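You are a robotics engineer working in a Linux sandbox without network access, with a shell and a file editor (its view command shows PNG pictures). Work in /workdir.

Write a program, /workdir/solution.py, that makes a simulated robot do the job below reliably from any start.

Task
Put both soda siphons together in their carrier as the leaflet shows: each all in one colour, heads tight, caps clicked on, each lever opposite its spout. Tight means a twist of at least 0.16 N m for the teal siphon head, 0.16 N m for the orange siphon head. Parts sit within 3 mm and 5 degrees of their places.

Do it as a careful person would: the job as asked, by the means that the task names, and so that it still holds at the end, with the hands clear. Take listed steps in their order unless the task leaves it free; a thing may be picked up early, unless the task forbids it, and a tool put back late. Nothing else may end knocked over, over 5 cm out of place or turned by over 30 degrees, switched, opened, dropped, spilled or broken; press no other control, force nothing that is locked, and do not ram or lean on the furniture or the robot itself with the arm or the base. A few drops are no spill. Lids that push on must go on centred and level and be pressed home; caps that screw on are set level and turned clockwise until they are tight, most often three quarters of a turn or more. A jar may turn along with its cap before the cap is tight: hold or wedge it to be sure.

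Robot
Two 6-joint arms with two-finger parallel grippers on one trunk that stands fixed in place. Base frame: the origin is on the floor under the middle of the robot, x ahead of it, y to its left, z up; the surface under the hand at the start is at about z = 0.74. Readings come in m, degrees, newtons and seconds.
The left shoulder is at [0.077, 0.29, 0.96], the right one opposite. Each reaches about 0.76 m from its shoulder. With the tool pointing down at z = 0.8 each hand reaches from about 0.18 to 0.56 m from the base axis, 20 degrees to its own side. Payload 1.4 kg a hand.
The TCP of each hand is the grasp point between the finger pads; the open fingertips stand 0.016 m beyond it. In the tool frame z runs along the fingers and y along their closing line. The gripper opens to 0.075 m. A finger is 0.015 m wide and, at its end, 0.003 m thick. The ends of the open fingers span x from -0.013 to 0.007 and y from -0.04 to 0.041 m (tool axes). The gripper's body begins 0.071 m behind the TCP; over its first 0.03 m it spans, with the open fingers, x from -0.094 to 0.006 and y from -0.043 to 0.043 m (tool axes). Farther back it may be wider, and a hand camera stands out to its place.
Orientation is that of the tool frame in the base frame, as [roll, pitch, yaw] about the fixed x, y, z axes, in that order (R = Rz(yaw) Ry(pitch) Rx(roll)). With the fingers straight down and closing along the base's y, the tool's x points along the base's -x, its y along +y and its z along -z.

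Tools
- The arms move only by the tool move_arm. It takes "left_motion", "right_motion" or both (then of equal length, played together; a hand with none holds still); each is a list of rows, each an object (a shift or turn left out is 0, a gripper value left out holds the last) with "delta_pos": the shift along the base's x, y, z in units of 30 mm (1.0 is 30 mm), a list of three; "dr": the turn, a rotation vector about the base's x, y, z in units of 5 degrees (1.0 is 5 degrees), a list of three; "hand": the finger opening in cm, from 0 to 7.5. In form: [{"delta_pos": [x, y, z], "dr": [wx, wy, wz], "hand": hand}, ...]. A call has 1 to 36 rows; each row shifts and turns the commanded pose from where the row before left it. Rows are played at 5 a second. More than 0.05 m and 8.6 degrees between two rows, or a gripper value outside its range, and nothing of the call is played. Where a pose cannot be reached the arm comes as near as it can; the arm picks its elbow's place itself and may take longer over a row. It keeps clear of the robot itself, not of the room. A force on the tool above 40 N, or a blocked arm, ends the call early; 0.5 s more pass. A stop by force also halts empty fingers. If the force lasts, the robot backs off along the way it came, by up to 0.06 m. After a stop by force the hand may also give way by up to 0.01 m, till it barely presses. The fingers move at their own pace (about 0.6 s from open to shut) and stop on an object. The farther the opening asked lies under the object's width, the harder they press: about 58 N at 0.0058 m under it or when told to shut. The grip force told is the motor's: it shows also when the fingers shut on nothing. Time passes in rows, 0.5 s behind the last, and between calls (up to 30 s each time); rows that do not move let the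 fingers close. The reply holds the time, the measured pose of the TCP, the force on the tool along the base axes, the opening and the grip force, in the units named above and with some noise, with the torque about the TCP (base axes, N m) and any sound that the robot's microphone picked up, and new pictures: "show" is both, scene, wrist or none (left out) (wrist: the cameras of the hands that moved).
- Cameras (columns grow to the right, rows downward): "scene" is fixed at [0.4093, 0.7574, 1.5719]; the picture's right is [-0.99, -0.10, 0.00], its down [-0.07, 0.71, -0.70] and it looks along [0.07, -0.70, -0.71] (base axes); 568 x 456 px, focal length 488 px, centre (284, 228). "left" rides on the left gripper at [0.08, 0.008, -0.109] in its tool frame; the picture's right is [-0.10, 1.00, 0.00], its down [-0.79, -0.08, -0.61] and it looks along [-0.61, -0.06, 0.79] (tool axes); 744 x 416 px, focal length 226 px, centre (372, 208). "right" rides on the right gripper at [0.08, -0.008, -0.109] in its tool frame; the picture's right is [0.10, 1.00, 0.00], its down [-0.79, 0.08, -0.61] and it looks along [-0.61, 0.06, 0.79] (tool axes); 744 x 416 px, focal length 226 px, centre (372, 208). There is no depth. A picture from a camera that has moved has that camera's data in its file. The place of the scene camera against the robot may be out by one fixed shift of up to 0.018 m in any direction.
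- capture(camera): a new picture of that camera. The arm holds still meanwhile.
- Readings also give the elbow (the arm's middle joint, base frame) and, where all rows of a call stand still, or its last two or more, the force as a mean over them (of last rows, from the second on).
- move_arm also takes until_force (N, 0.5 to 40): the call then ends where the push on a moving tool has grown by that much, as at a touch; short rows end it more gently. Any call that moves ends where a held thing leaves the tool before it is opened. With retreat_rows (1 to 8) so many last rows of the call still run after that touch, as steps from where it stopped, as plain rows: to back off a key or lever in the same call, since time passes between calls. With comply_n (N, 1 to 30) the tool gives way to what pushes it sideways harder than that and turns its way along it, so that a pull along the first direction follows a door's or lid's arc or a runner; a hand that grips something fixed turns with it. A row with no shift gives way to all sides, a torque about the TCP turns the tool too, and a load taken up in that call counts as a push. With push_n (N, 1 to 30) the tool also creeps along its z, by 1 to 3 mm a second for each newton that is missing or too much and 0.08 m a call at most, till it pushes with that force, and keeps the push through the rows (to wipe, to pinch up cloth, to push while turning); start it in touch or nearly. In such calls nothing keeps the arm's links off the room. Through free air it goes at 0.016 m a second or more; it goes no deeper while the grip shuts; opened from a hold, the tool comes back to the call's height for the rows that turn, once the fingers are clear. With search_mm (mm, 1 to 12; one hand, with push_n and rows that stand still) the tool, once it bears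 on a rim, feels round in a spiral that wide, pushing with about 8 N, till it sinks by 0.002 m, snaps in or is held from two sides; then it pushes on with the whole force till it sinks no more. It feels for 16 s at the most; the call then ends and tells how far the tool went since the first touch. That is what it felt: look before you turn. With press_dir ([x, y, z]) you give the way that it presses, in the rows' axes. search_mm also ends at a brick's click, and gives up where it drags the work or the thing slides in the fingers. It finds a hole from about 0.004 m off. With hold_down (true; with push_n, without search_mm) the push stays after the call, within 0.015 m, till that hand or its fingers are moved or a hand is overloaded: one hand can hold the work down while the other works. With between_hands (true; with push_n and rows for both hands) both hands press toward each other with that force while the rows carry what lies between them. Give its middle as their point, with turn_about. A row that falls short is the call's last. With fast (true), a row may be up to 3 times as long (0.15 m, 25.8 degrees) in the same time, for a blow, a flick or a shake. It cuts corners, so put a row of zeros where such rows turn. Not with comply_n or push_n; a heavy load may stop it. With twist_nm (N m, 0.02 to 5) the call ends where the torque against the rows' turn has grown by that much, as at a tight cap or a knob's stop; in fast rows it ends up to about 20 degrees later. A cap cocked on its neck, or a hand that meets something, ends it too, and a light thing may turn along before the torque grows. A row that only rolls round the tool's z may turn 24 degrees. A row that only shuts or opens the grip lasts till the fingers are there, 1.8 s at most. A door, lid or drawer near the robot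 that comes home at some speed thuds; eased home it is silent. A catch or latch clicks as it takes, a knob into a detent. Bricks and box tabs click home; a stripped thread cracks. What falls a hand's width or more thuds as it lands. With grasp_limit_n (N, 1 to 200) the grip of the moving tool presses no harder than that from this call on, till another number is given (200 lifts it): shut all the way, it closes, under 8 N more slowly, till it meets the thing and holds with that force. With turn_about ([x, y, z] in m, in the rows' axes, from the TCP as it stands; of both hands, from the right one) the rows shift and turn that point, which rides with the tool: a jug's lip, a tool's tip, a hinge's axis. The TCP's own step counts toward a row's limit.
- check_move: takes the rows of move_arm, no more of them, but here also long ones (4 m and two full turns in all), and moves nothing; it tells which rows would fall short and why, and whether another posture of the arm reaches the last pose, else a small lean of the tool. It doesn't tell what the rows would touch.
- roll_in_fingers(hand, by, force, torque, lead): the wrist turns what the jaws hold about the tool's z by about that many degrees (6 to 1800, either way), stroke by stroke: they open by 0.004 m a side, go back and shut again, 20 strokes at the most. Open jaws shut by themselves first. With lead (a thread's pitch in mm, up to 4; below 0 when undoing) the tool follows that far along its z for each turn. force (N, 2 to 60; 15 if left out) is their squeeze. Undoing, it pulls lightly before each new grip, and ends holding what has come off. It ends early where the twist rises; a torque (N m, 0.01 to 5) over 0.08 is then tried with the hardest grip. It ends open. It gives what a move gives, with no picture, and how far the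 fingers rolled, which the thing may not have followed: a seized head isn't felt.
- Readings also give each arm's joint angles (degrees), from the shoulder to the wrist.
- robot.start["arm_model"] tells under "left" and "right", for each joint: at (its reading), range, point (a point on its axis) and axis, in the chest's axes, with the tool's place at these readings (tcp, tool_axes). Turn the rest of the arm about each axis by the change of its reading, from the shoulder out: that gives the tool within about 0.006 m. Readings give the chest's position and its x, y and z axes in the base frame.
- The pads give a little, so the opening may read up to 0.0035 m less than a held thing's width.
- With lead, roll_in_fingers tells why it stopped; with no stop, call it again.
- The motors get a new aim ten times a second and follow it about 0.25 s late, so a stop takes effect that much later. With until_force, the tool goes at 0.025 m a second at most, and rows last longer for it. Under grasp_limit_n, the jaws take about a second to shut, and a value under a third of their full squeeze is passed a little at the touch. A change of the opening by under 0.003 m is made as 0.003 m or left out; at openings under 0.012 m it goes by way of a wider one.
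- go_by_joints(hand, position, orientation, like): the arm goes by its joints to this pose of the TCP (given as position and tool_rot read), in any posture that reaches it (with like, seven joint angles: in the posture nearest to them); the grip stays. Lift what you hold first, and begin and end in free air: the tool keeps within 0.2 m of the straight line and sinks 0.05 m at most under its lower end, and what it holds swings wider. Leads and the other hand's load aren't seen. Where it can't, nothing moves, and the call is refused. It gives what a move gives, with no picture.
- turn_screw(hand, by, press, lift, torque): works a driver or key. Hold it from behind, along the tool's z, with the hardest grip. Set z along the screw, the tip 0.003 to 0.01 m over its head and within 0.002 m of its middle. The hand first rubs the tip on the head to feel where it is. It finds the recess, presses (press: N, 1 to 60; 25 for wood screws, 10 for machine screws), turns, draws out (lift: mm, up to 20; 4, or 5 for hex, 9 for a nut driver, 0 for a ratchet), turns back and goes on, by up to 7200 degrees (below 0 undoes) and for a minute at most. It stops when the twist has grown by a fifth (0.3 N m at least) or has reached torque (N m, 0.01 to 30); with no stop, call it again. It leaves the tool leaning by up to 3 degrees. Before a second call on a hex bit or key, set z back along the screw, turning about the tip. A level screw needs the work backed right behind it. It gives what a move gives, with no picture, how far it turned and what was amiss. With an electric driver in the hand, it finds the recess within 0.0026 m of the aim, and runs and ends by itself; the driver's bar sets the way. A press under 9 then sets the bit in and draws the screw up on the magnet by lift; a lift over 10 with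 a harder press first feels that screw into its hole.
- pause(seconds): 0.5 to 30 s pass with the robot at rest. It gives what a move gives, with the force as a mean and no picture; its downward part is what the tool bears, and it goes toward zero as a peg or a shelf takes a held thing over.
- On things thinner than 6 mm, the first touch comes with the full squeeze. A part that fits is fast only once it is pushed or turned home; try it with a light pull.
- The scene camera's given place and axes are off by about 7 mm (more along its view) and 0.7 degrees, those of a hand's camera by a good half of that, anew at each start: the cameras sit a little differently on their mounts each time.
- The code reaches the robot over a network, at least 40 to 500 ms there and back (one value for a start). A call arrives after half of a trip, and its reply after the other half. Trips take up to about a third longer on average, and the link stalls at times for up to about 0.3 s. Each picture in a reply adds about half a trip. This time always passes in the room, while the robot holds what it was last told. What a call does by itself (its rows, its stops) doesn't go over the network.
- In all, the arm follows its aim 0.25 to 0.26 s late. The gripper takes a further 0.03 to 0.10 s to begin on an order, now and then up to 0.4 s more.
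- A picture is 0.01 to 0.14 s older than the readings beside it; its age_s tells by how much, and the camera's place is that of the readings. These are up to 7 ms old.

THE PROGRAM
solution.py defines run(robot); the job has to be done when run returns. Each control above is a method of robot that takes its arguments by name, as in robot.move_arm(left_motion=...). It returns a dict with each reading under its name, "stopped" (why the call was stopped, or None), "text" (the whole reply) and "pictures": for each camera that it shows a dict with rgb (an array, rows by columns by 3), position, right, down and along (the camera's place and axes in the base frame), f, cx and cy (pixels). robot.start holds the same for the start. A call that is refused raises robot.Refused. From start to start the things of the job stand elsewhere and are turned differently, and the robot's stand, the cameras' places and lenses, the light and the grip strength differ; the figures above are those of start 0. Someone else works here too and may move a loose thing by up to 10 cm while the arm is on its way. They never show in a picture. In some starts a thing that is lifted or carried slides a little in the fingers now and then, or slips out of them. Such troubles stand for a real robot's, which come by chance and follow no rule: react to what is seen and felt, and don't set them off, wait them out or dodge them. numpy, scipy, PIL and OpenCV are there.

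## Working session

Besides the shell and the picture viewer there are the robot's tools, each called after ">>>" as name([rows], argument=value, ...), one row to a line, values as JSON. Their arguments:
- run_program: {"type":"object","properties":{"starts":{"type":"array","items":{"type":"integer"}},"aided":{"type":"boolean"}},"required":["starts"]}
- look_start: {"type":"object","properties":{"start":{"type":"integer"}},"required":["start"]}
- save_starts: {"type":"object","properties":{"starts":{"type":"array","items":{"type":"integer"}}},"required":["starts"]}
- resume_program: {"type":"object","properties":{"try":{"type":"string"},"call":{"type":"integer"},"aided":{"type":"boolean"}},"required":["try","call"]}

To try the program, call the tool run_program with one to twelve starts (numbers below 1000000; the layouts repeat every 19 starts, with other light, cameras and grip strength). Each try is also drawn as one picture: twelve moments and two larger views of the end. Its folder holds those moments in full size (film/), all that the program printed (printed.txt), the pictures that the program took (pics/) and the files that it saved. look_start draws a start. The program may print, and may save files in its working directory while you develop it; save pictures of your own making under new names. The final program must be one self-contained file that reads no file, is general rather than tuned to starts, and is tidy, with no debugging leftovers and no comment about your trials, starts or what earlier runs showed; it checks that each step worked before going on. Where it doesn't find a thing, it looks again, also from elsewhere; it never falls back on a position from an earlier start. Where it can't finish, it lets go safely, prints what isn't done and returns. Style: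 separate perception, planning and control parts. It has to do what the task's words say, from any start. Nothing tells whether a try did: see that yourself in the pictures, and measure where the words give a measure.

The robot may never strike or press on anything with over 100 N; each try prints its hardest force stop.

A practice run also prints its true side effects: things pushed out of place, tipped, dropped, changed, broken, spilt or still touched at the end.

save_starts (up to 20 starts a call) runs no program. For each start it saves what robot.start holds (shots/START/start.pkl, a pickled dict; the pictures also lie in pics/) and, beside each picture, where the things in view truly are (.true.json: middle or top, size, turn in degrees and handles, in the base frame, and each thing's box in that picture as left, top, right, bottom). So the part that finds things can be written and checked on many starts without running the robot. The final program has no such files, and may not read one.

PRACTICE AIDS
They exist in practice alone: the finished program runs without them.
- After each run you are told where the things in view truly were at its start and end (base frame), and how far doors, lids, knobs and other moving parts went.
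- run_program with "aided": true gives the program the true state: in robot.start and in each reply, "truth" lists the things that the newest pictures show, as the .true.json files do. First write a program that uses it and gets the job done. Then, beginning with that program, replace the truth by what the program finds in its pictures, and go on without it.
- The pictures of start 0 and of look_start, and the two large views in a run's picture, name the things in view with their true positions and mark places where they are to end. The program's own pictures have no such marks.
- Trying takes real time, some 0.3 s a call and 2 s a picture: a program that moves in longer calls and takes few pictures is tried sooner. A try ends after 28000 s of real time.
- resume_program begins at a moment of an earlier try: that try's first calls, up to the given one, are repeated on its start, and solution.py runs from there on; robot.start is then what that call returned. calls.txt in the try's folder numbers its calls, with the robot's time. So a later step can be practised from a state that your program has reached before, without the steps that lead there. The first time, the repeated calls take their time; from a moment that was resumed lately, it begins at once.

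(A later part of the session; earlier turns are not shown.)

```bash
cd /workdir && cat src/plan.py
```

```text
# ======================================================================================
# Planning: free space
# ======================================================================================

PARKED = np.array([0, -20, 105, 55, 0, 0]) * DEG


def balls(points, radius):
    return np.column_stack([points, np.full(len(points), radius)])


# The arm as balls (middle, radius); parts far from the fingertips are given some room to spare.
LINK_BALLS = [(joint, balls(np.linspace(a, b, 2 + int(norm(np.subtract(b, a)) / 35)) * MM, (radius + 8) * MM))
              for joint, a, b, radius in RODS]
BODY_BALLS = np.vstack([balls(thin_out(np.minimum(PALM.skin, (9, 9, -0.071)), 0.018), 9 * MM), balls(thin_out(CAMERA_BODY.skin, 0.009), 3 * MM)])
FINGER_SKIN = FINGERS[1].skin
FINGER_BALLS = np.vstack([balls(thin_out(FINGER_SKIN[FINGER_SKIN[:, 2] > -0.015], 0.004), 0),
                          balls(thin_out(FINGER_SKIN[FINGER_SKIN[:, 2] <= -0.015], 0.012), 3 * MM)])


def hand_balls(gap):
    """The hand's balls at one gap of its fingers, or at each of many."""
    finger = FINGER_BALLS + np.multiply.outer(gap, [(0, 0.5, 0, 0)])
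    return np.concatenate([np.broadcast_to(BODY_BALLS, np.shape(gap) + BODY_BALLS.shape), finger, finger * (1, -1, 1, 1)], -2)


def room_distance(points):
    """The distance to the table and the robot's own stand."""
    x, y, z = np.moveaxis(points, -1, 0)
    stand = np.max([x - 0.17, abs(y) - 0.45, z - 0.885], 0)
    return np.min([z - TABLE, stand, np.hypot(x + 0.07, y) - 0.06], 0)


def obstacles_for(world, hand, but=()):
    """The wall and the things that a hand doesn't carry, as (shape, pose, margin)."""
    return [(WALL, shift(y=world.table_edge), 0)] + [(thing.shape, thing.T, 0.01 if thing is world.leaflet else 0)
                                                     for thing in world.known() if thing not in but and not thing.rides_on(hand)]


def clearance(hand, readings, gap, obstacles, load=None):
    """How far the arm and its load keep from everything at each of these readings, up to 4 cm."""
    frames, groups = hand.frames(readings), [*LINK_BALLS, (6, hand_balls(gap))]
    if load is not None:
        groups.append((6, balls(carry(inverse(hand.T) @ load.T, thin_out(load.shape.skin, 0.008)), 0)))
    points = np.hstack([carry(frames[:, joint], own[..., :3]) for joint, own in groups])
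    radii = np.hstack([own[..., 3] + np.zeros((len(frames), 1)) for _, own in groups])
    gaps = np.minimum(room_distance(points) - radii, 0.04)
    for shape, T, margin in obstacles:
        offsets = points - carry(T, shape.middle)
        near = np.einsum('...i,...i', offsets, offsets) < (shape.radius + margin + radii + gaps) ** 2
        if near.any():
            gaps[near] = np.minimum(gaps[near], shape.distance(carry(inverse(T), points[near])) - radii[near] - margin)
    return gaps.min(1)


def ramp(room, ample):
    """A cost that is 0 where there is ample room, and 1 where there is none."""
    return np.maximum(1 - room / ample, 0) ** 2


def strain(readings, margin=3 * DEG):
    """How awkward postures are; infinite out of reach."""
    room = np.nan_to_num(np.minimum(readings - JOINT_LOW, JOINT_HIGH - readings), nan=0.0)
    cost = (2 * ramp(room, 25 * DEG) + 8 * ramp(room, 9 * DEG)).sum(-1) + (readings[..., 4] / (80 * DEG)) ** 2 + 9 * ramp(room[..., 4], 33 * DEG)
    return np.where(room.min(-1) > margin, cost, np.inf)


def span(a, b):
    """About how far the hand travels between two postures."""
    return norm((b - a) * (0.55, 0.55, 0.45, 0.27, 0.22, 0.12), axis=-1)


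def find_route(world, hand, goal, gap):
    """Postures that lead from the present one to the goal by free straight lines, or None."""
    obstacles, load = obstacles_for(world, hand) + world.other(hand).bodies(), world.load_of(hand)
    ends = np.array([hand.reading, goal])
    at_ends = clearance(hand, ends, gap, obstacles, load)
    if clearance(hand, ends[1:], gap, world.other(hand).bodies())[0] < 0:
        return None

    def free(a, b, ample):
        path = np.linspace(a, b, 2 + int(span(a, b) / 0.012))
        need = np.minimum((at_ends[:, None] - 2 * MM + 8 * ample * span(ends[:, None], path)).min(0), ample)
        return (clearance(hand, path, gap, obstacles, load) >= need).all()

    tools = hand.frames(ends)[:, 6]
    inward = unit((hand.foot.T[:3, 3] - tools[:, :3, 3]) * (1, 1, 0))
    nodes = np.vstack([ends, *(hand.readings_for(pose(back * inward + up * UP) @ tools)
                               for up in (0.04, 0.1, 0.18) for back in (0, 0.08, 0.18)),
                       *(ends - (0, lift * DEG, 0, 0, 0, 0) for lift in (12, 30))])
    centres = np.vstack([ends, (ends.mean(0) + PARKED) / 2])
    for extra, ample in ((0, 0.025), (25, 0.025), (10, 0.012)):
        nodes = np.vstack([nodes, world.chance.normal(np.repeat(centres, extra, 0), 18 * DEG)])
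        nodes = np.vstack([ends, nodes[2:][np.isfinite(strain(nodes[2:]))]])
        lengths, checked = span(nodes[:, None], nodes) + 0.05, set()
        while True:
            distances, before = dijkstra(lengths, indices=1, return_predecessors=True)
            if np.isinf(distances[0]):
                break
            chain = [0]
            while chain[-1] != 1:
                chain.append(before[chain[-1]])
            blocked = next((pair for pair in zip(chain, chain[1:])
                            if pair not in checked and (checked.add(pair) or not free(*nodes[list(pair)], ample))), None)
            if blocked is None:
                return nodes[chain[1:]]
            lengths[blocked] = lengths[blocked[::-1]] = np.inf
    return None


def parking_posture(world, hand):
    """A posture drawn back from the work, and turned outward as far as the wall leaves room."""
    postures = PARKED + np.outer(np.arange(30, -6, -5) * DEG * np.sign(FEET[hand.side][1]), np.eye(6)[0])
    return postures[np.argmax(np.minimum(clearance(hand, postures, 0.075, obstacles_for(world, hand)), 0.022))]


def find_viewpoint(world, hand, points, across=None, also_clear=(), nearest=0.19, least_drop=0.0, varied=False):
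    """A posture from which the hand's camera has the points in plain sight, best square to the direction `across`.

    If `varied`, it isn't always the same one.
    """
    target, mount = points.mean(0), inverse(hand.T) @ hand.camera.T
    bearing, drop, distance, aside = np.array(list(itertools.product(
        np.arange(-120, 121, 12) * DEG, np.array([15, 27, 40, 55, 70]) * DEG, nearest * np.array([1, 1.25, 1.6, 2.1]),
        np.array([-30, 0, 30]) * DEG))).T
    sights = np.column_stack([np.cos(bearing) * np.cos(drop), np.sin(bearing) * np.cos(drop), -np.sin(drop)])
    tools = tool_pose(target - distance[:, None] * sights, bearing + aside, 75 * DEG - drop) @ pose(-mount[:3, 3])
    readings = hand.readings_for(tools)
    costs = strain(readings) / 2 + 2 * distance / nearest + span(hand.reading, readings) + abs(aside) / 2 + drop
    costs += 12 * np.maximum(least_drop - drop, 0) + varied * world.chance.normal(0, 0.7, len(costs))
    if across is not None:
        costs += 6 * (sights @ across) ** 2
    bodies = obstacles_for(world, hand) + world.other(hand).bodies()
    opaque = [(shape, T, margin) for shape, T, margin in bodies if shape.distance(carry(inverse(T), points)).min() > 3 * MM]
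    for k in np.argsort(costs)[:min(300, np.isfinite(costs).sum())]:
        eye = (tools[k] @ mount)[:3, 3]
        hidden = np.any([shape.hides(carry(inverse(T), points), carry(inverse(T), eye), margin) for shape, T, margin in opaque], 0)
        if hidden.mean() < 0.3 and clearance(hand, readings[[k]], hand.gap, bodies + list(also_clear))[0] > 0.02:
            return readings[k]
    return None


# ======================================================================================
# Planning: grasps, and places to take hold anew
# ======================================================================================

# Bands to grip, the better one first: the heights that the fingers keep between, the width, and
# the z on the pads at which the part's axis passes (all in mm).
BANDS = {'bottle': [(118, 137, 31.6, 3)], 'seal': [(7.5, 15, 27, 10)], 'tube': [(131, 142, 18, 9), (95, 126, 8, 12)],
         'head': [(38, 47, 33.2, 9), (6, 29, 41.4, 6), (49, 55.5, 25.2, 10)], 'pin': [(21, 32, 15.6, 10), (3, 19, 11.6, 10)],
         'cap': [(4, 22, 33, 6), (2, 15, 33, 10)]}
SPINS, LEANS = np.arange(0, 360, 15) * DEG, np.arange(-180, 180, 7.5) * DEG
FLATS = SPINS[1::2]  # a cap has twelve flats; held by its corners, it may roll between the fingers
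OPENING, PINCH_OPENING, PINCH_RISE = 0.016, 0.011, 0.04


@functools.cache
def grasps_of(kind):
    """The ways to hold a kind of part: the tool's poses in the part's frame, the widths, the costs, and which are firm."""
    shape, grasps = part_shape(kind, ''), []
    spins = SPINS[:1 if kind in ROUND else None]
    firm = np.isin(spins, FLATS) | (kind != 'cap')
    tip = np.array([(FINGER_NEAR, 0, 16), (-4.4, 0, 16), (-9.7, 0, 12), (-16, 0, 3)]) * MM
    for (rank, band), lean in itertools.product(enumerate(BANDS[kind]), LEANS):
        low, high, width, depth = np.multiply(band, MM)
        G = tool_pose((0, 0, 0), 0, lean) @ shift(MM, 0, -depth)
        heights = carry(G, tip)[:, 2]
        G = shift(z=low - heights.min() if abs(lean) < 91 * DEG else high - heights.max()) @ G
        axis = np.outer(np.arange(low, high, MM / 2), UP)
        touch = (FINGERS[1].distance(carry(inverse(G), axis) + (0, MM, 0)) < 0).sum() * MM / 2
        spun = turn('z', spins) @ G
        hand = np.vstack([hand_balls(width + 0.004), hand_balls(width + OPENING)[len(BODY_BALLS):]])
        gaps = (shape.distance(carry(spun, hand[:, :3])) - hand[:, 3]).min(1)
        metal = np.min([solid.distance(carry(spun, hand[:, :3])).min(1) for solid in shape.solids[1:]] + [np.ones(len(spun))], 0)
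        if touch > 3.5 * MM:
            costs = 0.5 * rank + 3 * MM / touch + ramp(metal, 0.008) + ~firm
            grasps += itertools.compress(zip(spun, itertools.repeat(width), costs, firm), gaps > 1.2 * MM)
    return [np.array(column) for column in zip(*grasps)]


@functools.cache
def surface_of(kind):
    """Spots that lie close together all over a kind of part."""
    shape = part_shape(kind, '')
    cell = min(shape.radius / 22, 2 * MM)
    grid = np.stack(np.meshgrid(*map(np.arange, shape.skin.min(0) - cell, shape.skin.max(0) + cell, [cell] * 3)), -1).reshape(-1, 3)
    spots = grid[abs(shape.distance(grid) - cell / 2) < cell / 2]
    normals = unit(np.column_stack([shape.distance(spots + step) - shape.distance(spots - step) for step in np.eye(3) * MM]))
    return spots - normals * shape.distance(spots)[:, None]


def pinches(part, tools):
    """Where fingers meet a part if they shut from these poses: both spots, and how far from square the forces are there.

    That is told from how much sooner fingers that are a little bigger meet it than smaller ones.
    """
    spots = surface_of(part.kind)
    x, y, z = np.moveaxis(carry(inverse(tools) @ part.T, spots) / MM, -1, 0).astype(np.float32)
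    off_pad = np.max([x - FINGER_NEAR, np.interp(z, *np.array(FINGER)[::-1, :2].T) - x, z - FINGER[0][0]], 0).astype(np.float32)
    reaches = np.array([y, -y]) - 3 * np.maximum(off_pad - np.float32([1, -0.5, -2, -3.5]).reshape(-1, 1, 1, 1), 0) ** 2
    meetings = reaches.max(3)
    weights = np.exp(np.maximum(reaches[1] - meetings[1, ..., None], -9) / 0.3)
    a, b = carry(part.T, weights @ spots / weights.sum(2, keepdims=True))
    offline = np.arccos((unit(a - b) * tools[:, :3, 1]).sum(1).clip(-1, 1))
    return a, b, np.hypot(np.arctan((meetings[:2] - meetings[2:]).max(1) / 3), offline)


def free_spots(world, part):
    """Places on the table, within easy reach, with room for a part and a hand around it."""
    spots = np.array(list(itertools.product(np.arange(0.3, 0.53, 0.025), np.arange(max(-0.5, world.table_edge + 0.12), 0.45, 0.025),
                                             [TABLE + 0.01])))
    room = np.min([thing.shape.distance(carry(inverse(thing.T), spots)) for thing in world.known() if thing is not part], 0)
    chosen = []
    for k in np.argsort(-np.minimum(room, 0.12) + 0.01 * abs(spots[:, 1])):
        if room[k] > part.shape.radius / 2 + 0.035 and all(norm(spots[k] - other) > 0.07 for other in chosen):
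            chosen.append(spots[k])
    return chosen[:12]


def table_poses(world, part):
    """For each free spot and way to rest there, the poses of the part that look alike."""
    rests = []
    for lean, spins in RESTS[part.kind]:
        if lean == 0 or part.kind in ('head', 'tube') or part.upset and part.T[2, 2] < math.cos(lean * DEG) + 0.5:
            yaws = SPINS[:1] if lean == 0 and part.kind in ROUND else SPINS[::2]
            rests += [turn('z', yaw) @ resting(part.shape, lean, spin) for spin in spins or [0] for yaw in yaws]
    return [shift(*spot[:2]) @ rest @ alike(part) for spot in free_spots(world, part) for rest in rests]


def alike(part):
    return turn('z', SPINS[:None if part.kind in ROUND else 1])


def in_the_way(world, hand, part):
    """What a hand has to keep clear of when it takes a part or puts it down, with the other arm drawn back."""
    other = world.other(hand)
    return obstacles_for(world, hand, [part]) + [(shape, T, margin + 0.02) for shape, T, margin in other.bodies(parking_posture(world, other))]


class Leg:
    """One hand at one place of a part: the part's pose, the tool's pose on it, and the width there."""

    def __init__(self, hand, place, grasp, width, rise, at_goal=False, firm=False, makeshift=False):
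        self.hand, self.place, self.grasp, self.width, self.rise = hand, place, grasp, width, rise
        self.at_goal, self.firm, self.makeshift = at_goal, firm, makeshift
        self.gap = width + (PINCH_OPENING if makeshift else OPENING)

    @property
    def tool(self):
        return self.place @ self.grasp

    def crowding(self, part, obstacles, least=2 * MM):
        """A cost for how near the hand comes to things on its way down and up, and its fingers to spouts and levers."""
        readings = self.hand.readings_for(shift(z=np.linspace(0.004, self.rise, 5)) @ self.tool)
        obstacles = [*obstacles, (part.shape, self.place, -MM if self.makeshift else -3 * MM)]
        room = min(clearance(self.hand, readings, self.gap, obstacles))
        metal = [carry(T, solid.skin) for shape, T, _ in obstacles for solid in shape.solids
                 if solid.colour == 'steel' and norm(T[:3, 3] - self.tool[:3, 3]) < 0.16]
        if metal and room > least:
            tools = shift(z=np.arange(0, self.rise, 3 * MM)) @ self.tool
            room = min(room, *(finger.distance(carry(inverse(tools @ shift(y=sign * self.gap / 2)), np.vstack(metal))).min() - MM
                               for sign, finger in FINGERS.items()))
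        return 3 * ramp(room, 0.008) if room > least else math.inf


def awkwardness(hand, tools, rises, margin=3 * DEG):
    """The mean strain at tool poses and so high above them."""
    costs = strain(hand.readings_for(tools), margin)
    near = np.isfinite(costs)
    costs[near] += strain(hand.readings_for(shift(z=np.broadcast_to(rises, len(tools))[near]) @ tools[near]), margin)
    return costs / 2


def rate_pinches(hand, part, tools, obstacles):
    """Centres makeshift grasps on the part; gives them with their widths and costs. Those that won't do cost much, so they can be bettered."""
    a, b, skews = pinches(part, tools)
    middles, closing = (a + b) / 2, tools[:, :3, 1]
    tools = tools @ shift(y=((middles - tools[:, :3, 3]) * closing).sum(1))
    widths = ((a - b) * closing).sum(1)
    gaps = widths + PINCH_OPENING
    costs = ((skews / (15 * DEG)) ** 4).mean(0) + (norm(middles - part.middle, axis=1) + widths) / part.shape.radius
    rooms = [clearance(hand, np.nan_to_num(hand.readings_for(shift(z=2 * MM) @ tools)), gaps, obstacles)]
    for height in (0.003, 0.01, 0.02):
        fingers = carry(inverse(part.T) @ shift(z=height) @ tools, hand_balls(gaps)[:, len(BODY_BALLS):, :3])
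        rooms.append(part.shape.distance(fingers).min(1) + 2 * MM)
    costs += sum(3 * ramp(room, 0.008) + 2 * np.maximum(0.004 - room, 0) / MM for room in rooms) + 4 * (gaps / 0.07) ** 6
    return tools, widths, costs + 3 * closing[:, 2] ** 2 + 0.6 * awkwardness(hand, tools, PINCH_RISE)


def makeshift_leg(world, part, also_clear=()):
    """A way to pinch a part that lies too awkwardly for a proper grasp, or None. The best of many chance tries are varied in rounds."""
    chance, options, pad = world.chance, [], shift(MM, 0, -0.011)
    spots = carry(part.T, surface_of(part.kind))
    for hand in world.hands.values():
        obstacles = [*in_the_way(world, hand, part), *also_clear]
        bearings, tilts, rolls = chance.uniform((-70, 0, -120), (70, 90, 120), (40000, 3)).T * DEG
        tools = tool_pose(chance.choice(spots, len(tilts)), heading(part.middle - hand.foot.T[:3, 3]) + bearings, tilts, rolls) @ pad
        for kept in (80, 50, 40, 30, 20, 10, 10, 10):
            above = carry(tools, BODY_BALLS[::4, :3])[..., 2].min(1) > TABLE
            tools = tools[above & np.isfinite(awkwardness(hand, tools, PINCH_RISE))][:2400]
            if not len(tools):
                break
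            rated = (rate_pinches(hand, part, own, obstacles) for own in np.array_split(tools, 1 + len(tools) // 100))
            tools, widths, costs = map(np.concatenate, zip(*rated))
            best = np.argsort(costs)[:kept]
            legs = [Leg(hand, part.T, inverse(part.T) @ tools[k], widths[k], PINCH_RISE, makeshift=True) for k in best[:3]]
            options += [(cost + leg.crowding(part, obstacles), leg) for cost, leg in zip(costs[best], legs)]
            changes = chance.normal(0, six(1.5 * MM, 3 * DEG), (15, len(best), 6)) * np.linspace(0, 1.5, 15)[:, None, None]
            tools = np.tile(tools[best], (15, 1, 1)) @ inverse(pad) @ displacement(changes.reshape(-1, 6)) @ pad
    cost, leg = min(options, key=lambda option: option[0], default=(math.inf, None))
    return leg if cost < 90 else None


class Transfer:
    """The ways to bring a part from where it is (station 0) to its goal (station 1), perhaps by stations on the table.

    For `fitting`, the goal must be reached with a firm hold.
    """
    REGRASP = 4.0

    def __init__(self, world, part, goals, rises, tables=(), also_clear=(), fitting=False):
        self.part, self.hands = part, list(world.hands.values())
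        self.obstacles = {hand: [*in_the_way(world, hand, part), *also_clear] for hand in self.hands}
        self.grasps, self.widths, grasp_costs, self.firm = grasps_of(part.kind)
        self.held, self.total = None, math.inf
        if part.parent in self.hands:
            self.grasps = np.concatenate([self.grasps, [inverse(part.T) @ part.parent.T]])
            self.widths, self.firm = np.append(self.widths, part.parent.gap), np.append(self.firm, part.firm)
            grasp_costs = np.append(grasp_costs, 0)
            self.held = 2 * (len(self.grasps) - 1) + self.hands.index(part.parent)
        stations = [(part.T @ alike(part))[:None if self.held is None else 0], goals, *tables]
        self.places, self.stations = np.concatenate(stations), np.repeat(range(len(stations)), [len(own) for own in stations])
        self.rises = np.append(rises, np.full(len(tables), 0.045))[self.stations]

        ups = self.places[:, 2, :3]
        slant, pitch = ups @ self.grasps[:, :3, 1].T, ups @ self.grasps[:, :3, 2].T
        camera_low = self.places[:, 2, 3:] + ups @ carry(self.grasps, (0.09, 0, -0.102)).T
        likely = (abs(slant) < np.where(abs(ups[:, 2:]) < 0.99, 0.75, 0.2)) & (camera_low > TABLE + 0.005) & (self.lowest() > TABLE - 2 * MM)
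        likely[:, -1] |= self.held is not None
        likely[self.stations == 1] &= self.firm | (not fitting)
        place, grasp = np.nonzero(likely & (pitch < 0.1))
        costs = grasp_costs[grasp] / 2 + 5 * slant[place, grasp] ** 2 + 0.4 * (1 + pitch[place, grasp])
        strains = np.vstack([np.column_stack([
            awkwardness(hand, self.places[p] @ self.grasps[g], self.rises[p], (4 if self.held is None else 2) * DEG) for hand in self.hands])
            for p, g in np.array_split(np.array([place, grasp]), 1 + len(place) // 20000, axis=1)])
        costs = costs[:, None] + strains * np.where(self.stations[place, None] == 1, 1.3, 0.8)
        edge, side = np.nonzero(np.isfinite(costs))
        self.place, self.hold, self.cost = place[edge], 2 * grasp[edge] + side, costs[edge, side]
        self.station, self.checked = self.stations[self.place], np.zeros(len(edge), bool)

    def lowest(self):
        """How low the open hand comes at each place with each grasp."""
        levels, level = np.unique(self.places[:, 2].round(5), axis=0, return_inverse=True)
        own = hand_balls(self.widths + OPENING)
        points = carry(self.grasps, own[..., :3])
        return np.array([(points @ row[:3] - own[..., 3]).min(1) + row[3] for row in levels])[level.ravel()]

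    def leg(self, edge):
        place, (grasp, side) = self.place[edge], divmod(self.hold[edge], 2)
        return Leg(self.hands[side], self.places[place], self.grasps[grasp], self.widths[grasp], self.rises[place],
                   at_goal=self.station[edge] == 1, firm=self.firm[grasp])

    def check(self, edge):
        leg = self.leg(edge)
        self.cost[edge] += leg.crowding(self.part, self.obstacles[leg.hand], 0 if self.hold[edge] == self.held else 2 * MM)
        self.checked[edge] = True

    def easiest_take(self):
        """The easiest way to get hold of the part where it is, or None."""
        edges = np.nonzero(self.station == 0)[0]
        while np.isfinite(self.cost[edges]).any():
            edge = edges[self.cost[edges].argmin()]
            if self.checked[edge]:
                return self.leg(edge)
            self.check(edge)
        return None

    def best_leg(self):
        """What to do next on the cheapest way: where to take the part, or where to put it if it is held."""
        while True:
            left = np.full(self.stations.max() + 2, np.inf)
            left[1] = 0
            for _ in range(4):
                putting, onward = self.cost + left[self.station], np.full(2 * len(self.grasps), np.inf)
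                np.minimum.at(onward, self.hold, putting)
                taking = np.where(self.hold == self.held, np.inf, self.cost + onward[self.hold] + self.REGRASP)
                np.minimum.at(left, self.station, taking)
            chain, options = [], np.nonzero(self.station == 0 if self.held is None else self.hold == self.held)[0]
            holding = self.held is not None
            while not (chain and self.station[chain[-1]] == 1):
                totals = (self.cost + left[self.station] if holding else taking)[options]
                if not np.isfinite(totals).any() or len(chain) > 10:
                    return None
                chain.append(options[totals.argmin()])
                if not self.checked[chain[-1]]:
                    ranked = options[np.argsort(totals)[:np.isfinite(totals).sum()]]
                    for edge in ranked[~self.checked[ranked]][:6]:
                        self.check(edge)
                    break
                options = np.nonzero(self.station == self.station[chain[-1]] if holding else self.hold == self.hold[chain[-1]])[0]
                holding = not holding
            else:
                self.total = sum(self.cost[chain])
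                return self.leg(chain[0])


def any_take(world, part, also_clear=()):
    """A way to get hold of a part on the table, a proper one if there is one; or None."""
    return (Transfer(world, part, part.T[None], (0.045, 0.045), also_clear=also_clear).easiest_take()
            or makeshift_leg(world, part, also_clear))


def next_leg(world, part, goals, rises):
    """The next leg of a part's way to be fitted; straight to the goal unless that is too awkward."""
    direct = Transfer(world, part, goals, rises, fitting=True)
    if direct.held is None and direct.easiest_take() is None:
        return None
    leg = direct.best_leg()
    tables = table_poses(world, part) if direct.total > Transfer.REGRASP + 2 else []
    return Transfer(world, part, goals, rises, tables, fitting=True).best_leg() if tables else leg


# ======================================================================================
# Planning: turning a head on its bottle
# ======================================================================================

class Sweep:
    """A hand that grips a head from the side, just above its spout, and swings about its axis between two bearings."""
    LEAN, LOWEST, OPEN = 75 * DEG, 0.041, 0.047

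    def __init__(self, head, hand, first=0.0, last=0.0):
        self.head, self.hand, self.first, self.last = head, hand, first, last

    def tool(self, bearing, lift=0.0):
        grasp = tool_pose((0, 0, 0), 0, self.LEAN) @ shift(MM, 0, -0.009)
        height = self.LOWEST + lift - carry(grasp, (FINGER_NEAR * MM, 0, 0.016))[2]
        return pose(self.head.T[:3, 3]) @ turn('z', bearing) @ shift(z=height) @ grasp

    def bearing(self):
        return heading(self.hand.T[:2, 2])


def find_sweep(world, head):
    """The widest easy swing that either hand can make about a head, or None."""
    bearings, options = np.arange(110, -111, -5) * DEG, []
    for hand in world.hands.values():
        sweep = Sweep(head, hand)
        readings = hand.readings_for(sweep.tool(bearings, -0.004))
        costs = np.maximum(strain(readings), strain(hand.readings_for(sweep.tool(bearings, 0.035))))
        reached = np.isfinite(costs)
        if reached.any():
            room = clearance(hand, readings[reached], Sweep.OPEN, obstacles_for(world, hand, [head]))
            costs[reached] += np.where(room > 0.012, 0, np.inf)
        for first, steps in itertools.product(range(len(bearings)), range(6, 25)):
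            if first + steps < len(bearings):
                worst = costs[first:first + steps + 1].max()
                options.append((steps / 24 - 0.2 * worst - 1.5 * max(worst - 0.8, 0), hand, bearings[first], bearings[first + steps]))
    worth, *sweep = max(options, key=lambda option: option[0])
    return Sweep(head, *sweep) if np.isfinite(worth) else None
```

```bash
cd /workdir && cat src/world.py
```

```text
# ======================================================================================
# Perception: the joint estimate
# ======================================================================================

class Belief:
    """Small corrections x to all frames and to the arms' readings, with their joint covariance P."""

    def __init__(self):
        self.x, self.P = np.zeros(0), np.zeros((0, 0))

    def add(self, spreads, means=0.0):
        slot = slice(len(self.x), len(self.x) + len(spreads))
        self.x, self.P = np.append(self.x, np.zeros(len(spreads)) + means), np.pad(self.P, (0, len(spreads)))
        self.P[slot, slot] = np.diag(np.square(spreads))
        return slot

    def weigh(self, prior, J, info, pull):
        """One Gauss-Newton step from `prior` with evidence on J x. Returns the covariance that would follow."""
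        PJ = self.P @ J.T
        gain = np.linalg.solve((np.eye(len(J)) + info @ J @ PJ).T, PJ.T).T
        self.x = prior + gain @ (pull + info @ J @ (self.x - prior))
        P = self.P - gain @ info @ PJ.T
        return (P + P.T) / 2

    def observe(self, J, miss, spread):
        info = np.diag(1 / np.square(spread))
        self.P = self.weigh(self.x, J, info, info @ miss)

    def rewrite(self, slot, rows):
        """The corrections in a slot become the given mix of all the old ones."""
        self.P[slot] = rows @ self.P
        self.P[:, slot] = self.P @ rows.T


def six(shifts, turns):
    return np.r_[np.broadcast_to(shifts, 3), np.broadcast_to(turns, 3)]


class Frame:
    """A pose that is known only roughly, and rides on a parent frame or on the base."""

    def __init__(self, belief, local=np.eye(4), spread=np.zeros(6), parent=None):
        self.belief, self.local, self.parent = belief, local, parent
        self.slot = belief.add(spread)

    @property
    def T(self):
        own = self.local @ displacement(self.belief.x[self.slot])
        return own if self.parent is None else self.parent.T @ own

    def jacobian(self):
        """The frame's twist in the base frame for each unit of the belief's corrections."""
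        J = np.zeros((6, len(self.belief.x))) if self.parent is None else self.parent.jacobian()
        J[:, self.slot] += adjoint(self.T)
        return J

    def against(self, other, point):
        """The same for a point of this frame, less that of another frame."""
        return adjoint(pose(-point)) @ (self.jacobian() - (0 if other is None else other.jacobian()))

    def doubt(self, other, point):
        """The spread of the frame's pose against another frame, along the base's axes."""
        J = self.against(other, point)
        return np.sqrt(abs(((J @ self.belief.P) * J).sum(1)))

    def put(self, T, parent=None):
        """Gives the frame a new mean pose and parent; what is known of its error stays."""
        self.parent, self.local = parent, T if parent is None else inverse(parent.T) @ T
        self.belief.x[self.slot] = 0

    def take_over(self, frame, parent=None):
        """Takes a frame's present pose and error, and from now on rides on `parent`."""
        J = frame.against(parent, np.zeros(3))
        self.put(frame.T, parent)
        self.belief.rewrite(self.slot, adjoint(inverse(self.T)) @ J)

    def rides_on(self, other):
        return self.parent is not None and (self.parent is other or self.parent.rides_on(other))


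class Thing(Frame):
    """A part or fixture. Its play is how it can shift and turn unseen: along the base's axes, or a holding tool's."""
    SLIDES, LOOSE, SNUG = six((MM, MM, 0), (0, 0, 1.5 * DEG)), six(MM, 2 * DEG), six((0.2 * MM, 0.2 * MM, 0.05 * MM), 0.1 * DEG)
    IN_GRIP = six((MM, 0.15 * MM, MM), (0.5 * DEG, 2 * DEG, 0.5 * DEG))

    def __init__(self, belief, kind, colour):
        super().__init__(belief)
        self.kind, self.colour, self.shape = kind, colour, part_shape(kind, colour)
        self.name, self.play = f'{colour} {kind}', self.SLIDES
        self.found = False  # its pose is known
        self.missed = False  # the last good look didn't show it there
        self.upset = False  # it may rest in an unusual way
        self.firm = False  # it was last taken with a hold that will do for fitting it
        self.berths = []  # the holes that it may have dropped into: each a thing, and a pose on that

    @property
    def middle(self):
        return carry(self.T, self.shape.middle)

    @property
    def lean(self):
        return angle_between(self.T[:3, 2], UP)

    def attach(self, parent, play):
        """From now on the thing rides on another frame, or on the base."""
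        self.take_over(self, parent)
        self.play = play

    def reset(self, T, spread, play, parent=None, camera=None):
        """Starts afresh with the thing at T. If a camera saw it there on the table, it shares that camera's error."""
        self.put(T, parent)
        J = np.zeros((6, len(self.belief.x)))
        if camera is not None:
            ray, seen = T[:3, 3] - camera.T[:3, 3], camera.against(None, T[:3, 3])
            J[:3], J[5] = seen[:3] - np.outer(ray / min(ray[2], -0.3 * norm(ray)), seen[2]), seen[5]
            J[2] = 0
        self.belief.rewrite(self.slot, adjoint(pose(R=T[:3, :3].T)) @ J)
        self.loosen(spread)
        self.found, self.missed, self.play = True, False, play

    def loosen(self, spread, pivot=None):
        """Adds to the error, along the axes of the pose `pivot` and about its origin. Spin is tracked only on the table."""
        A = adjoint(inverse(self.T) @ (pose(self.middle) if pivot is None else pivot))
        A[5] *= self.kind not in ROUND and self.parent is None
        self.belief.P[self.slot, self.slot] += (A * np.square(spread)) @ A.T

    def shake(self, amount=1.0):
        """Allows for so much of its play."""
        self.loosen(amount * self.play, self.parent.T if isinstance(self.parent, Hand) else None)

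    def lose(self):
        self.attach(None, self.SLIDES)
        self.found, self.upset = False, True

    def supports(self):
        """The things under this one, from the top down."""
        return [self.parent, *self.parent.supports()] if isinstance(self.parent, Thing) else []

    def expect(self, T, spread, frame=None):
        """Takes as evidence that the thing lies at T, a pose that rides on `frame`."""
        self.belief.observe(self.against(frame, T[:3, 3]), mismatch(self.T, T), spread)


class Hand(Frame):
    """Where a tool truly is: the readings, with offsets, give and backlash in the joints, and some wobble."""
    WOBBLE, BACKLASH = six(0.5 * MM, 0.1 * DEG), 0.15 * DEG
    # For each joint: a fixed offset, give under the arm's weight, slack taken up by weight, and by the last move.
    TYPICAL = np.array([[0, 0, 0, 0, 0, 0], [0, .05, .1, .2, .3, 0], [0, 0, 0, 0, .08, .16], [-.14, -.06, -.02, -.02, -.06, -.06]]) * DEG
    SPREADS = np.array([[1, 1, 1.5, 2.5, 2.5, 2.5], [0, .03, .08, .2, .3, 0], [0, 0, 0, .1, .05, .05], [.05] * 6]) * DEG
    JOINT_SIGNS = {'left': (-1, 1, 1, 1, 1, 1), 'right': (1, 1, 1, 1, -1, -1)}

    def __init__(self, belief, side, reply):
        self.side, self.name = side, f'{side} hand'
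        self.foot = Frame(belief, pose(FEET[side]), six(8 * MM, DEG))
        self.errors = belief.add(self.SPREADS.ravel(), self.TYPICAL.ravel())
        self.belief, self.parent, self.slot = belief, self.foot, belief.add(self.WOBBLE)
        self.gap, self.last_way = reply[f'{side}_finger_gap'], np.zeros(6)
        self.take(self.joints_in(reply))
        read = pose(FEET[side]) @ forward(self.reading)
        self.camera = Frame(belief, inverse(read) @ camera_pose(reply['pictures'][side]), six((3 * MM, 3 * MM, 5 * MM), 0.4 * DEG), self)
        self.fingers = [Finger(self, sign) for sign in FINGERS]
        belief.observe(self.against(None, read[:3, 3])[:3], np.zeros(3), np.full(3, 8 * MM))

    def joints_in(self, reply):
        """The joint readings, refined by the reading of the tool's pose."""
        q = (np.delete(reply[f'{self.side}_joint angles'], 2) - (0, 0, 0, 0, 90, 0)) * self.JOINT_SIGNS[self.side] * DEG
        R = Rotation.from_euler('xyz', reply[f'{self.side}_tool_rot'], degrees=True).as_matrix()
        T, frames = pose(np.subtract(reply[f'{self.side}_position'], FEET[self.side]), R), joint_frames(q)
        weights = six(DEG / MM, 1)
        J = joint_twists(frames, T[:3, 3]) * weights[:, None]
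        return q + np.linalg.solve(J.T @ J + np.eye(6), J.T @ (weights * mismatch(frames[6], T)))

    def causes_at(self, q):
        torques = weight_torques(q)
        return np.array([np.ones(6), torques, np.tanh(torques / 0.05), self.last_way])

    def take(self, reading):
        self.reading, self.causes = reading, self.causes_at(reading)

    def offsets(self, causes):
        return (causes * self.belief.x[self.errors].reshape(4, 6)).sum(0)

    def follow(self, reply, path=None):
        """Takes in new readings, after a move along `path` or after holding still."""
        self.gap, reading = reply[f'{self.side}_finger_gap'], self.joints_in(reply)
        travel = abs(reading - self.reading).max()
        if path is None and travel < 0.15 * DEG:
            return
        q = self.reading
        for later in [] if path is None else path:
            later = np.where(abs(later - reading) > DEG, later, q)
            self.last_way, q = np.clip(self.last_way + (later - q) / self.BACKLASH, -1, 1), later
        self.last_way = np.clip(self.last_way + (reading - q) / self.BACKLASH, -1, 1)
        self.take(reading)
        self.forget_wobble(0.96 * math.exp(-travel / (8 * DEG)))

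    def forget_wobble(self, kept):
        self.belief.x[self.slot] *= kept
        self.belief.rewrite(self.slot, kept * np.eye(len(self.belief.x))[self.slot])
        self.belief.P[self.slot, self.slot] += (1 - kept ** 2) * np.diag(self.WOBBLE ** 2)

    @property
    def joints(self):
        return self.reading + self.offsets(self.causes)

    @property
    def local(self):
        return forward(self.joints)

    def frames(self, readings):
        """The true frames of the joints and the tool at other readings."""
        return self.foot.T @ joint_frames(readings + self.offsets(self.causes))

    def readings_for(self, tools):
        """The readings at which the tool truly is at these poses, or NaN."""
        return joints_for(inverse(self.foot.T) @ tools @ displacement(-self.belief.x[self.slot])) - self.offsets(self.causes)

    def jacobian(self):
        J = super().jacobian()
        J[:, self.errors] += np.tile(joint_twists(self.frames(self.reading), np.zeros(3)), 4) * self.causes.ravel()
        return J

    def bodies(self, reading=None):
        """The arm's own (shape, pose, margin), as it may hide things or be in the way."""
        frames = self.frames(self.reading if reading is None else reading)
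        T = frames[6] @ displacement(self.belief.x[self.slot])
        return ([(shape, T @ shift(y=sign * self.gap / 2), 1.5 * MM) for sign, shape in FINGERS.items()]
                + [(PALM, T, 3 * MM), (CAMERA_BODY, T, 3 * MM)] + [(shape, frames[joint], 8 * MM) for joint, shape in LINKS])


class Finger:
    """An empty finger, whose outline tells how the camera sits on the hand."""

    def __init__(self, hand, sign):
        self.hand, self.sign, self.shape, self.jacobian = hand, sign, FINGERS[sign], hand.jacobian

    @property
    def T(self):
        return self.hand.T @ shift(y=self.sign * self.hand.gap / 2)


class Sighting:
    """What one view tells of one thing."""
    POINT_NOISE, EDGE_BIAS, SHAPE_ERROR = 0.3, 0.2, six(0.12 * MM, 0.15 * DEG)

    def __init__(self, view, thing):
        self.view, self.thing = view, thing
        self.outline = outline = Outline(view, thing.shape, thing.T)
        self.foreshortened = False  # a tube's swing between the fingers hardly shows in their own camera
        if isinstance(thing, Thing) and thing.parent is not None:
            outline.keep(outline.colours != 'steel')
            self.foreshortened = thing.kind == 'tube' and thing.parent.name == f'{view.name} hand'
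        if isinstance(thing, Finger) and len(outline):
            backdrop = sample(view.light, outline.across(np.array([10.0])))[:, 0]
            outline.keep(outline.rim & (outline.local[:, 2] > -0.044) & (backdrop > 110))

    def seek(self, P, narrowing):
        """Looks for the outline as far off as it may be. Returns the widest reach, in pixels."""
        outline, T = self.outline, self.thing.T
        outline.pixels = self.view.project(carry(T, outline.local))[0]
        self.J = self.thing.jacobian() - self.view.camera.jacobian()
        slopes = outline.slopes(self.view, T)[1]
        spreads = np.sqrt(abs(((slopes @ (self.J @ P @ self.J.T)) * slopes).sum(1)))
        self.reach = np.clip(np.minimum(3 * spreads + 1, 18) * narrowing, 1.8, None)
        self.offsets, self.clear = outline.seek_edge(self.view, self.reach)
        wide = (self.reach > 5) & ~np.isin(outline.colours, GREYS)
        if wide.any():
            offsets, clear = outline.seek_colour(self.view, self.reach)
            self.offsets[wide], self.clear[wide] = offsets[wide], clear[wide]
        return self.reach.max()

    def evidence(self, sharpness):
        """Information on the thing's twist against the camera, and the pull on it, less what may be bias."""
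        T = self.thing.T
        moved, slopes = self.outline.slopes(self.view, T)
        self.misses = self.offsets - moved
        weights = self.clear / (1 + (self.misses * sharpness / self.reach) ** 2) ** 2
        weights *= min(1, self.outline.spacing / 4) / (self.POINT_NOISE * np.maximum(1, self.reach / 3)) ** 2
        A = np.column_stack([slopes, self.outline.rim])
        bias = np.diag([0] * 6 + [self.EDGE_BIAS])
        bias[:6, :6] = adjoint(pose(carry(T, self.outline.local.mean(0)))) * self.SHAPE_ERROR
        if self.foreshortened:
            bias = np.column_stack([bias, np.append(adjoint(self.thing.parent.T)[:, 4] * 10 * DEG, 0)])
        info, pull = A.T @ (A * weights[:, None]), A.T @ (weights * self.misses)
        lessen = np.linalg.inv(np.eye(7) + info @ bias @ bias.T)
        return (lessen @ info)[:6, :6], (lessen @ pull)[:6]

    def judge(self):
        """How long the visible rim is, and how much of it has the right colour inside and an edge on it."""
        outline = self.outline
        main = outline.rim & (outline.colours != 'steel')
        self.length = main.sum() * outline.spacing
        inside = outline.within(self.view, np.array([-3.5, -1.5, 0.5])).max(1) > 0.4
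        self.coloured = inside[main].mean() if main.any() else 0
        depths = self.view.project(carry(self.thing.T, outline.local))[1]
        self.edged = ((self.clear > 0.1) & (abs(self.misses) < 0.6 + 0.3 * MM * self.view.f / depths))[main].mean() if main.any() else 0
        self.telling = self.length > 45
        self.agrees = self.coloured > 0.55 and self.edged > 0.3
        self.proves = self.agrees and self.length > 20 and (self.edged > 0.5 or outline.colours[0] not in GREYS)


class World:
    """All that is believed about the things and the hands, and the latest views of them."""
    MEMORY = 14

    def __init__(self, reply):
        self.belief = belief = Belief()
        self.hands = {side: Hand(belief, side, reply) for side in FEET}
        self.cameras = {side: hand.camera for side, hand in self.hands.items()}
        self.cameras['scene'] = Frame(belief, camera_pose(reply['pictures']['scene']), six(14 * MM, 0.6 * DEG))
        self.balances = {name: grey_balance(reply['pictures'][name]) for name in self.cameras}
        self.clock, self.chance = reply['clock'], np.random.default_rng(0)
        self.table_edge = -0.47  # the y of the table's right edge, behind which stands a wall; near till it is seen
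        self.views, self.spare_frames = [], [Frame(belief) for _ in range(self.MEMORY)]
        self.leaflet, self.carrier, self.stand = (Thing(belief, *pair) for pair in
                                                  (('leaflet', 'paper'), ('carrier', 'wood'), ('stand', 'brown')))
        self.bottles, self.heads, self.caps = ([Thing(belief, kind, colour) for colour in ('teal', 'orange')]
                                               for kind in ('bottle', 'head', 'cap'))
        self.seals, self.pins, self.tubes = ([Thing(belief, *pair) for _ in range(2)] for pair in
                                             (('seal', 'red'), ('pin', 'brass'), ('tube', 'white')))
        self.things = [self.leaflet, self.carrier, *self.bottles, self.stand, *self.tubes, *self.heads, *self.caps,
                       *self.seals, *self.pins]
        for tube, sign in zip(self.tubes, (1, -1)):
            tube.berths.append((self.stand, shift(sign * STAND_HOLE, 0, STAND_FLOOR)))
        self.first_guess = belief.x.copy(), belief.P.copy()

    def known(self):
        return [thing for thing in self.things if thing.found and all(support.found for support in thing.supports())]

    def other(self, hand):
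        return next(other for other in self.hands.values() if other is not hand)

    def load_of(self, hand):
        return next((thing for thing in self.known() if thing.parent is hand), None)

    def loads(self):
        return [thing for thing in self.known() if isinstance(thing.parent, Hand)]

    def view_of(self, name, picture):
        return View(name, picture, self.cameras[name], self.balances[name])

    def robot_bodies(self, view):
        if view.robot_cover is not None:
            return view.robot_bodies
        return [body for side, hand in self.hands.items() for body in hand.bodies()
                if side != view.name or body[0] in (PALM, *FINGERS.values())]

    def remember(self, view):
        """Notes with a view where the camera and the robot were, so that it can be searched later."""
        frame = self.spare_frames.pop() if self.spare_frames else self.views.pop(0).camera
        frame.take_over(view.camera)
        view.camera, view.T, view.robot_bodies = frame, frame.T, self.robot_bodies(view)
        view.hands = {hand: (hand.reading, hand.causes, hand.gap) for hand in self.hands.values()}
        view.robot_cover = np.zeros(view.size[::-1], np.uint8)
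        for shape, T, _ in view.robot_bodies:
            view.paint(view.robot_cover, shape.solids, T)
        self.views.append(view)

    def sightings(self, view, things):
        sightings = [Sighting(view, thing) for thing in things]
        bodies = [(thing.shape, thing.T, MM) for thing in self.known()] + self.robot_bodies(view)
        if any(isinstance(thing, Finger) for thing in things):
            bodies = [(shape, T, 0) for shape, T, _ in bodies]
        drop_hidden(view, [sighting.outline for sighting in sightings], bodies)
        return [sighting for sighting in sightings if len(sighting.outline) > 5]

    def fit(self, view, things, prior=None):
        """Moves the belief till the outlines of the things lie on the picture's edges."""
        belief = self.belief
        prior = belief.x.copy() if prior is None else prior
        narrowing, reach, sightings = 1.0, math.inf, []
        while reach > 1.8:
            view.T = view.camera.T
            if reach > 4:
                sightings = self.sightings(view, things)
            if not sightings:
                return {}
            reach = max(sighting.seek(belief.P, narrowing) for sighting in sightings)
            narrowing *= 0.55
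            J = np.vstack([sighting.J for sighting in sightings])
            for sharpness in (1.5, 2.5, 3):
                infos, pulls = zip(*(sighting.evidence(sharpness) for sighting in sightings))
                P = belief.weigh(prior, J, block_diag(*infos), np.concatenate(pulls))
                view.T = view.camera.T
        belief.P = P
        for sighting in sightings:
            sighting.judge()
        return {sighting.thing: sighting for sighting in sightings}

    def aim(self, view, things):
        """Fits a camera whose direction is still rough: first tries turns of it for the best overlap of colours."""
        prior = self.belief.x.copy()
        steps = np.arange(-10, 10.1, 1.25) * DEG
        turns = np.array(list(itertools.product(steps, steps, steps[::4] * 0.8)))
        scores = np.zeros(len(turns))
        view.T = view.camera.T
        for thing in things:
            points = carry(thing.T, thing.shape.skin[::len(thing.shape.skin) // 60])
            seen = carry(pose(R=Rotation.from_rotvec(-turns).as_matrix()) @ inverse(view.T), points)
            pixels = view.centre + view.f * seen[..., :2] / np.maximum(seen[..., 2:], 1e-3)
            blurred = cv2.GaussianBlur(view.masks[thing.colour], (0, 0), 2)
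            scores += (sample(blurred, pixels) / 255 * view.shows(pixels, seen[..., 2])).sum(1) * (thing.colour not in GREYS)
        best = turns[np.argmax(scores - 0.03 * (norm(turns, axis=1) / DEG) ** 2)]
        info = np.eye(3) / (0.3 * DEG) ** 2
        self.belief.weigh(prior, view.camera.jacobian()[3:], info, info @ view.T[:3, :3] @ best)
        return self.fit(view, things, prior)

    def track(self, view):
        """Fits a view. A thing that fits badly may have shifted; one that isn't there is left out and marked as missed."""
        belief = self.belief
        things = [thing for thing in self.known() if thing is not self.leaflet]
        fit = self.aim if view.camera.doubt(self.cameras['scene'], view.T[:3, 3])[3:].max() > DEG else self.fit
        x, P = belief.x.copy(), belief.P.copy()

        def attempt(shifted, absent):
            belief.x, belief.P = x.copy(), P.copy()
            for thing in shifted:
                thing.shake(5)
            return fit(view, [thing for thing in things if thing not in absent])

        first = attempt([], [])
        doubtful = [thing for thing, sighting in first.items() if sighting.telling and sighting.edged < 0.65]
        second = attempt(doubtful, []) if doubtful else {}
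        shifted = [thing for thing in doubtful if thing in second and second[thing].edged > max(first[thing].edged + 0.2, 0.55)]
        best = {thing: second[thing] if thing in shifted else first[thing] for thing in first}
        absent = [thing for thing, sighting in best.items() if not sighting.agrees]
        for thing, sighting in best.items():
            if sighting.telling:
                by_edges = thing.parent is None or thing.colour in GREYS and not thing.supports()
                thing.missed = not sighting.agrees if by_edges else sighting.coloured < 0.45
        return attempt(shifted, absent) if doubtful or absent else first

    def take_in(self, view, with_fingers=False):
        if with_fingers and view.name in self.hands:
            self.fit(view, self.hands[view.name].fingers)
        sightings = self.track(view)
        self.remember(view)
        return sightings

    def go_over(self):
        """Fits the latest views anew, starting from the present estimate, so that no early mistake lingers in it."""
        belief, views, (x, P) = self.belief, self.views, self.first_guess
        self.views, self.spare_frames = [], self.spare_frames + [view.camera for view in views]
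        belief.P, pull = P.copy(), np.linalg.pinv(P) @ (x - belief.x)
        for thing in self.known():
            thing.shake(8)
        for view in views:
            for hand, state in view.hands.items():
                hand.reading, hand.causes, hand.gap = state
                hand.forget_wobble(0)
            view.camera, view.robot_cover = self.cameras[view.name], None
            self.take_in(view, with_fingers=True)
        belief.x += belief.P @ pull
```

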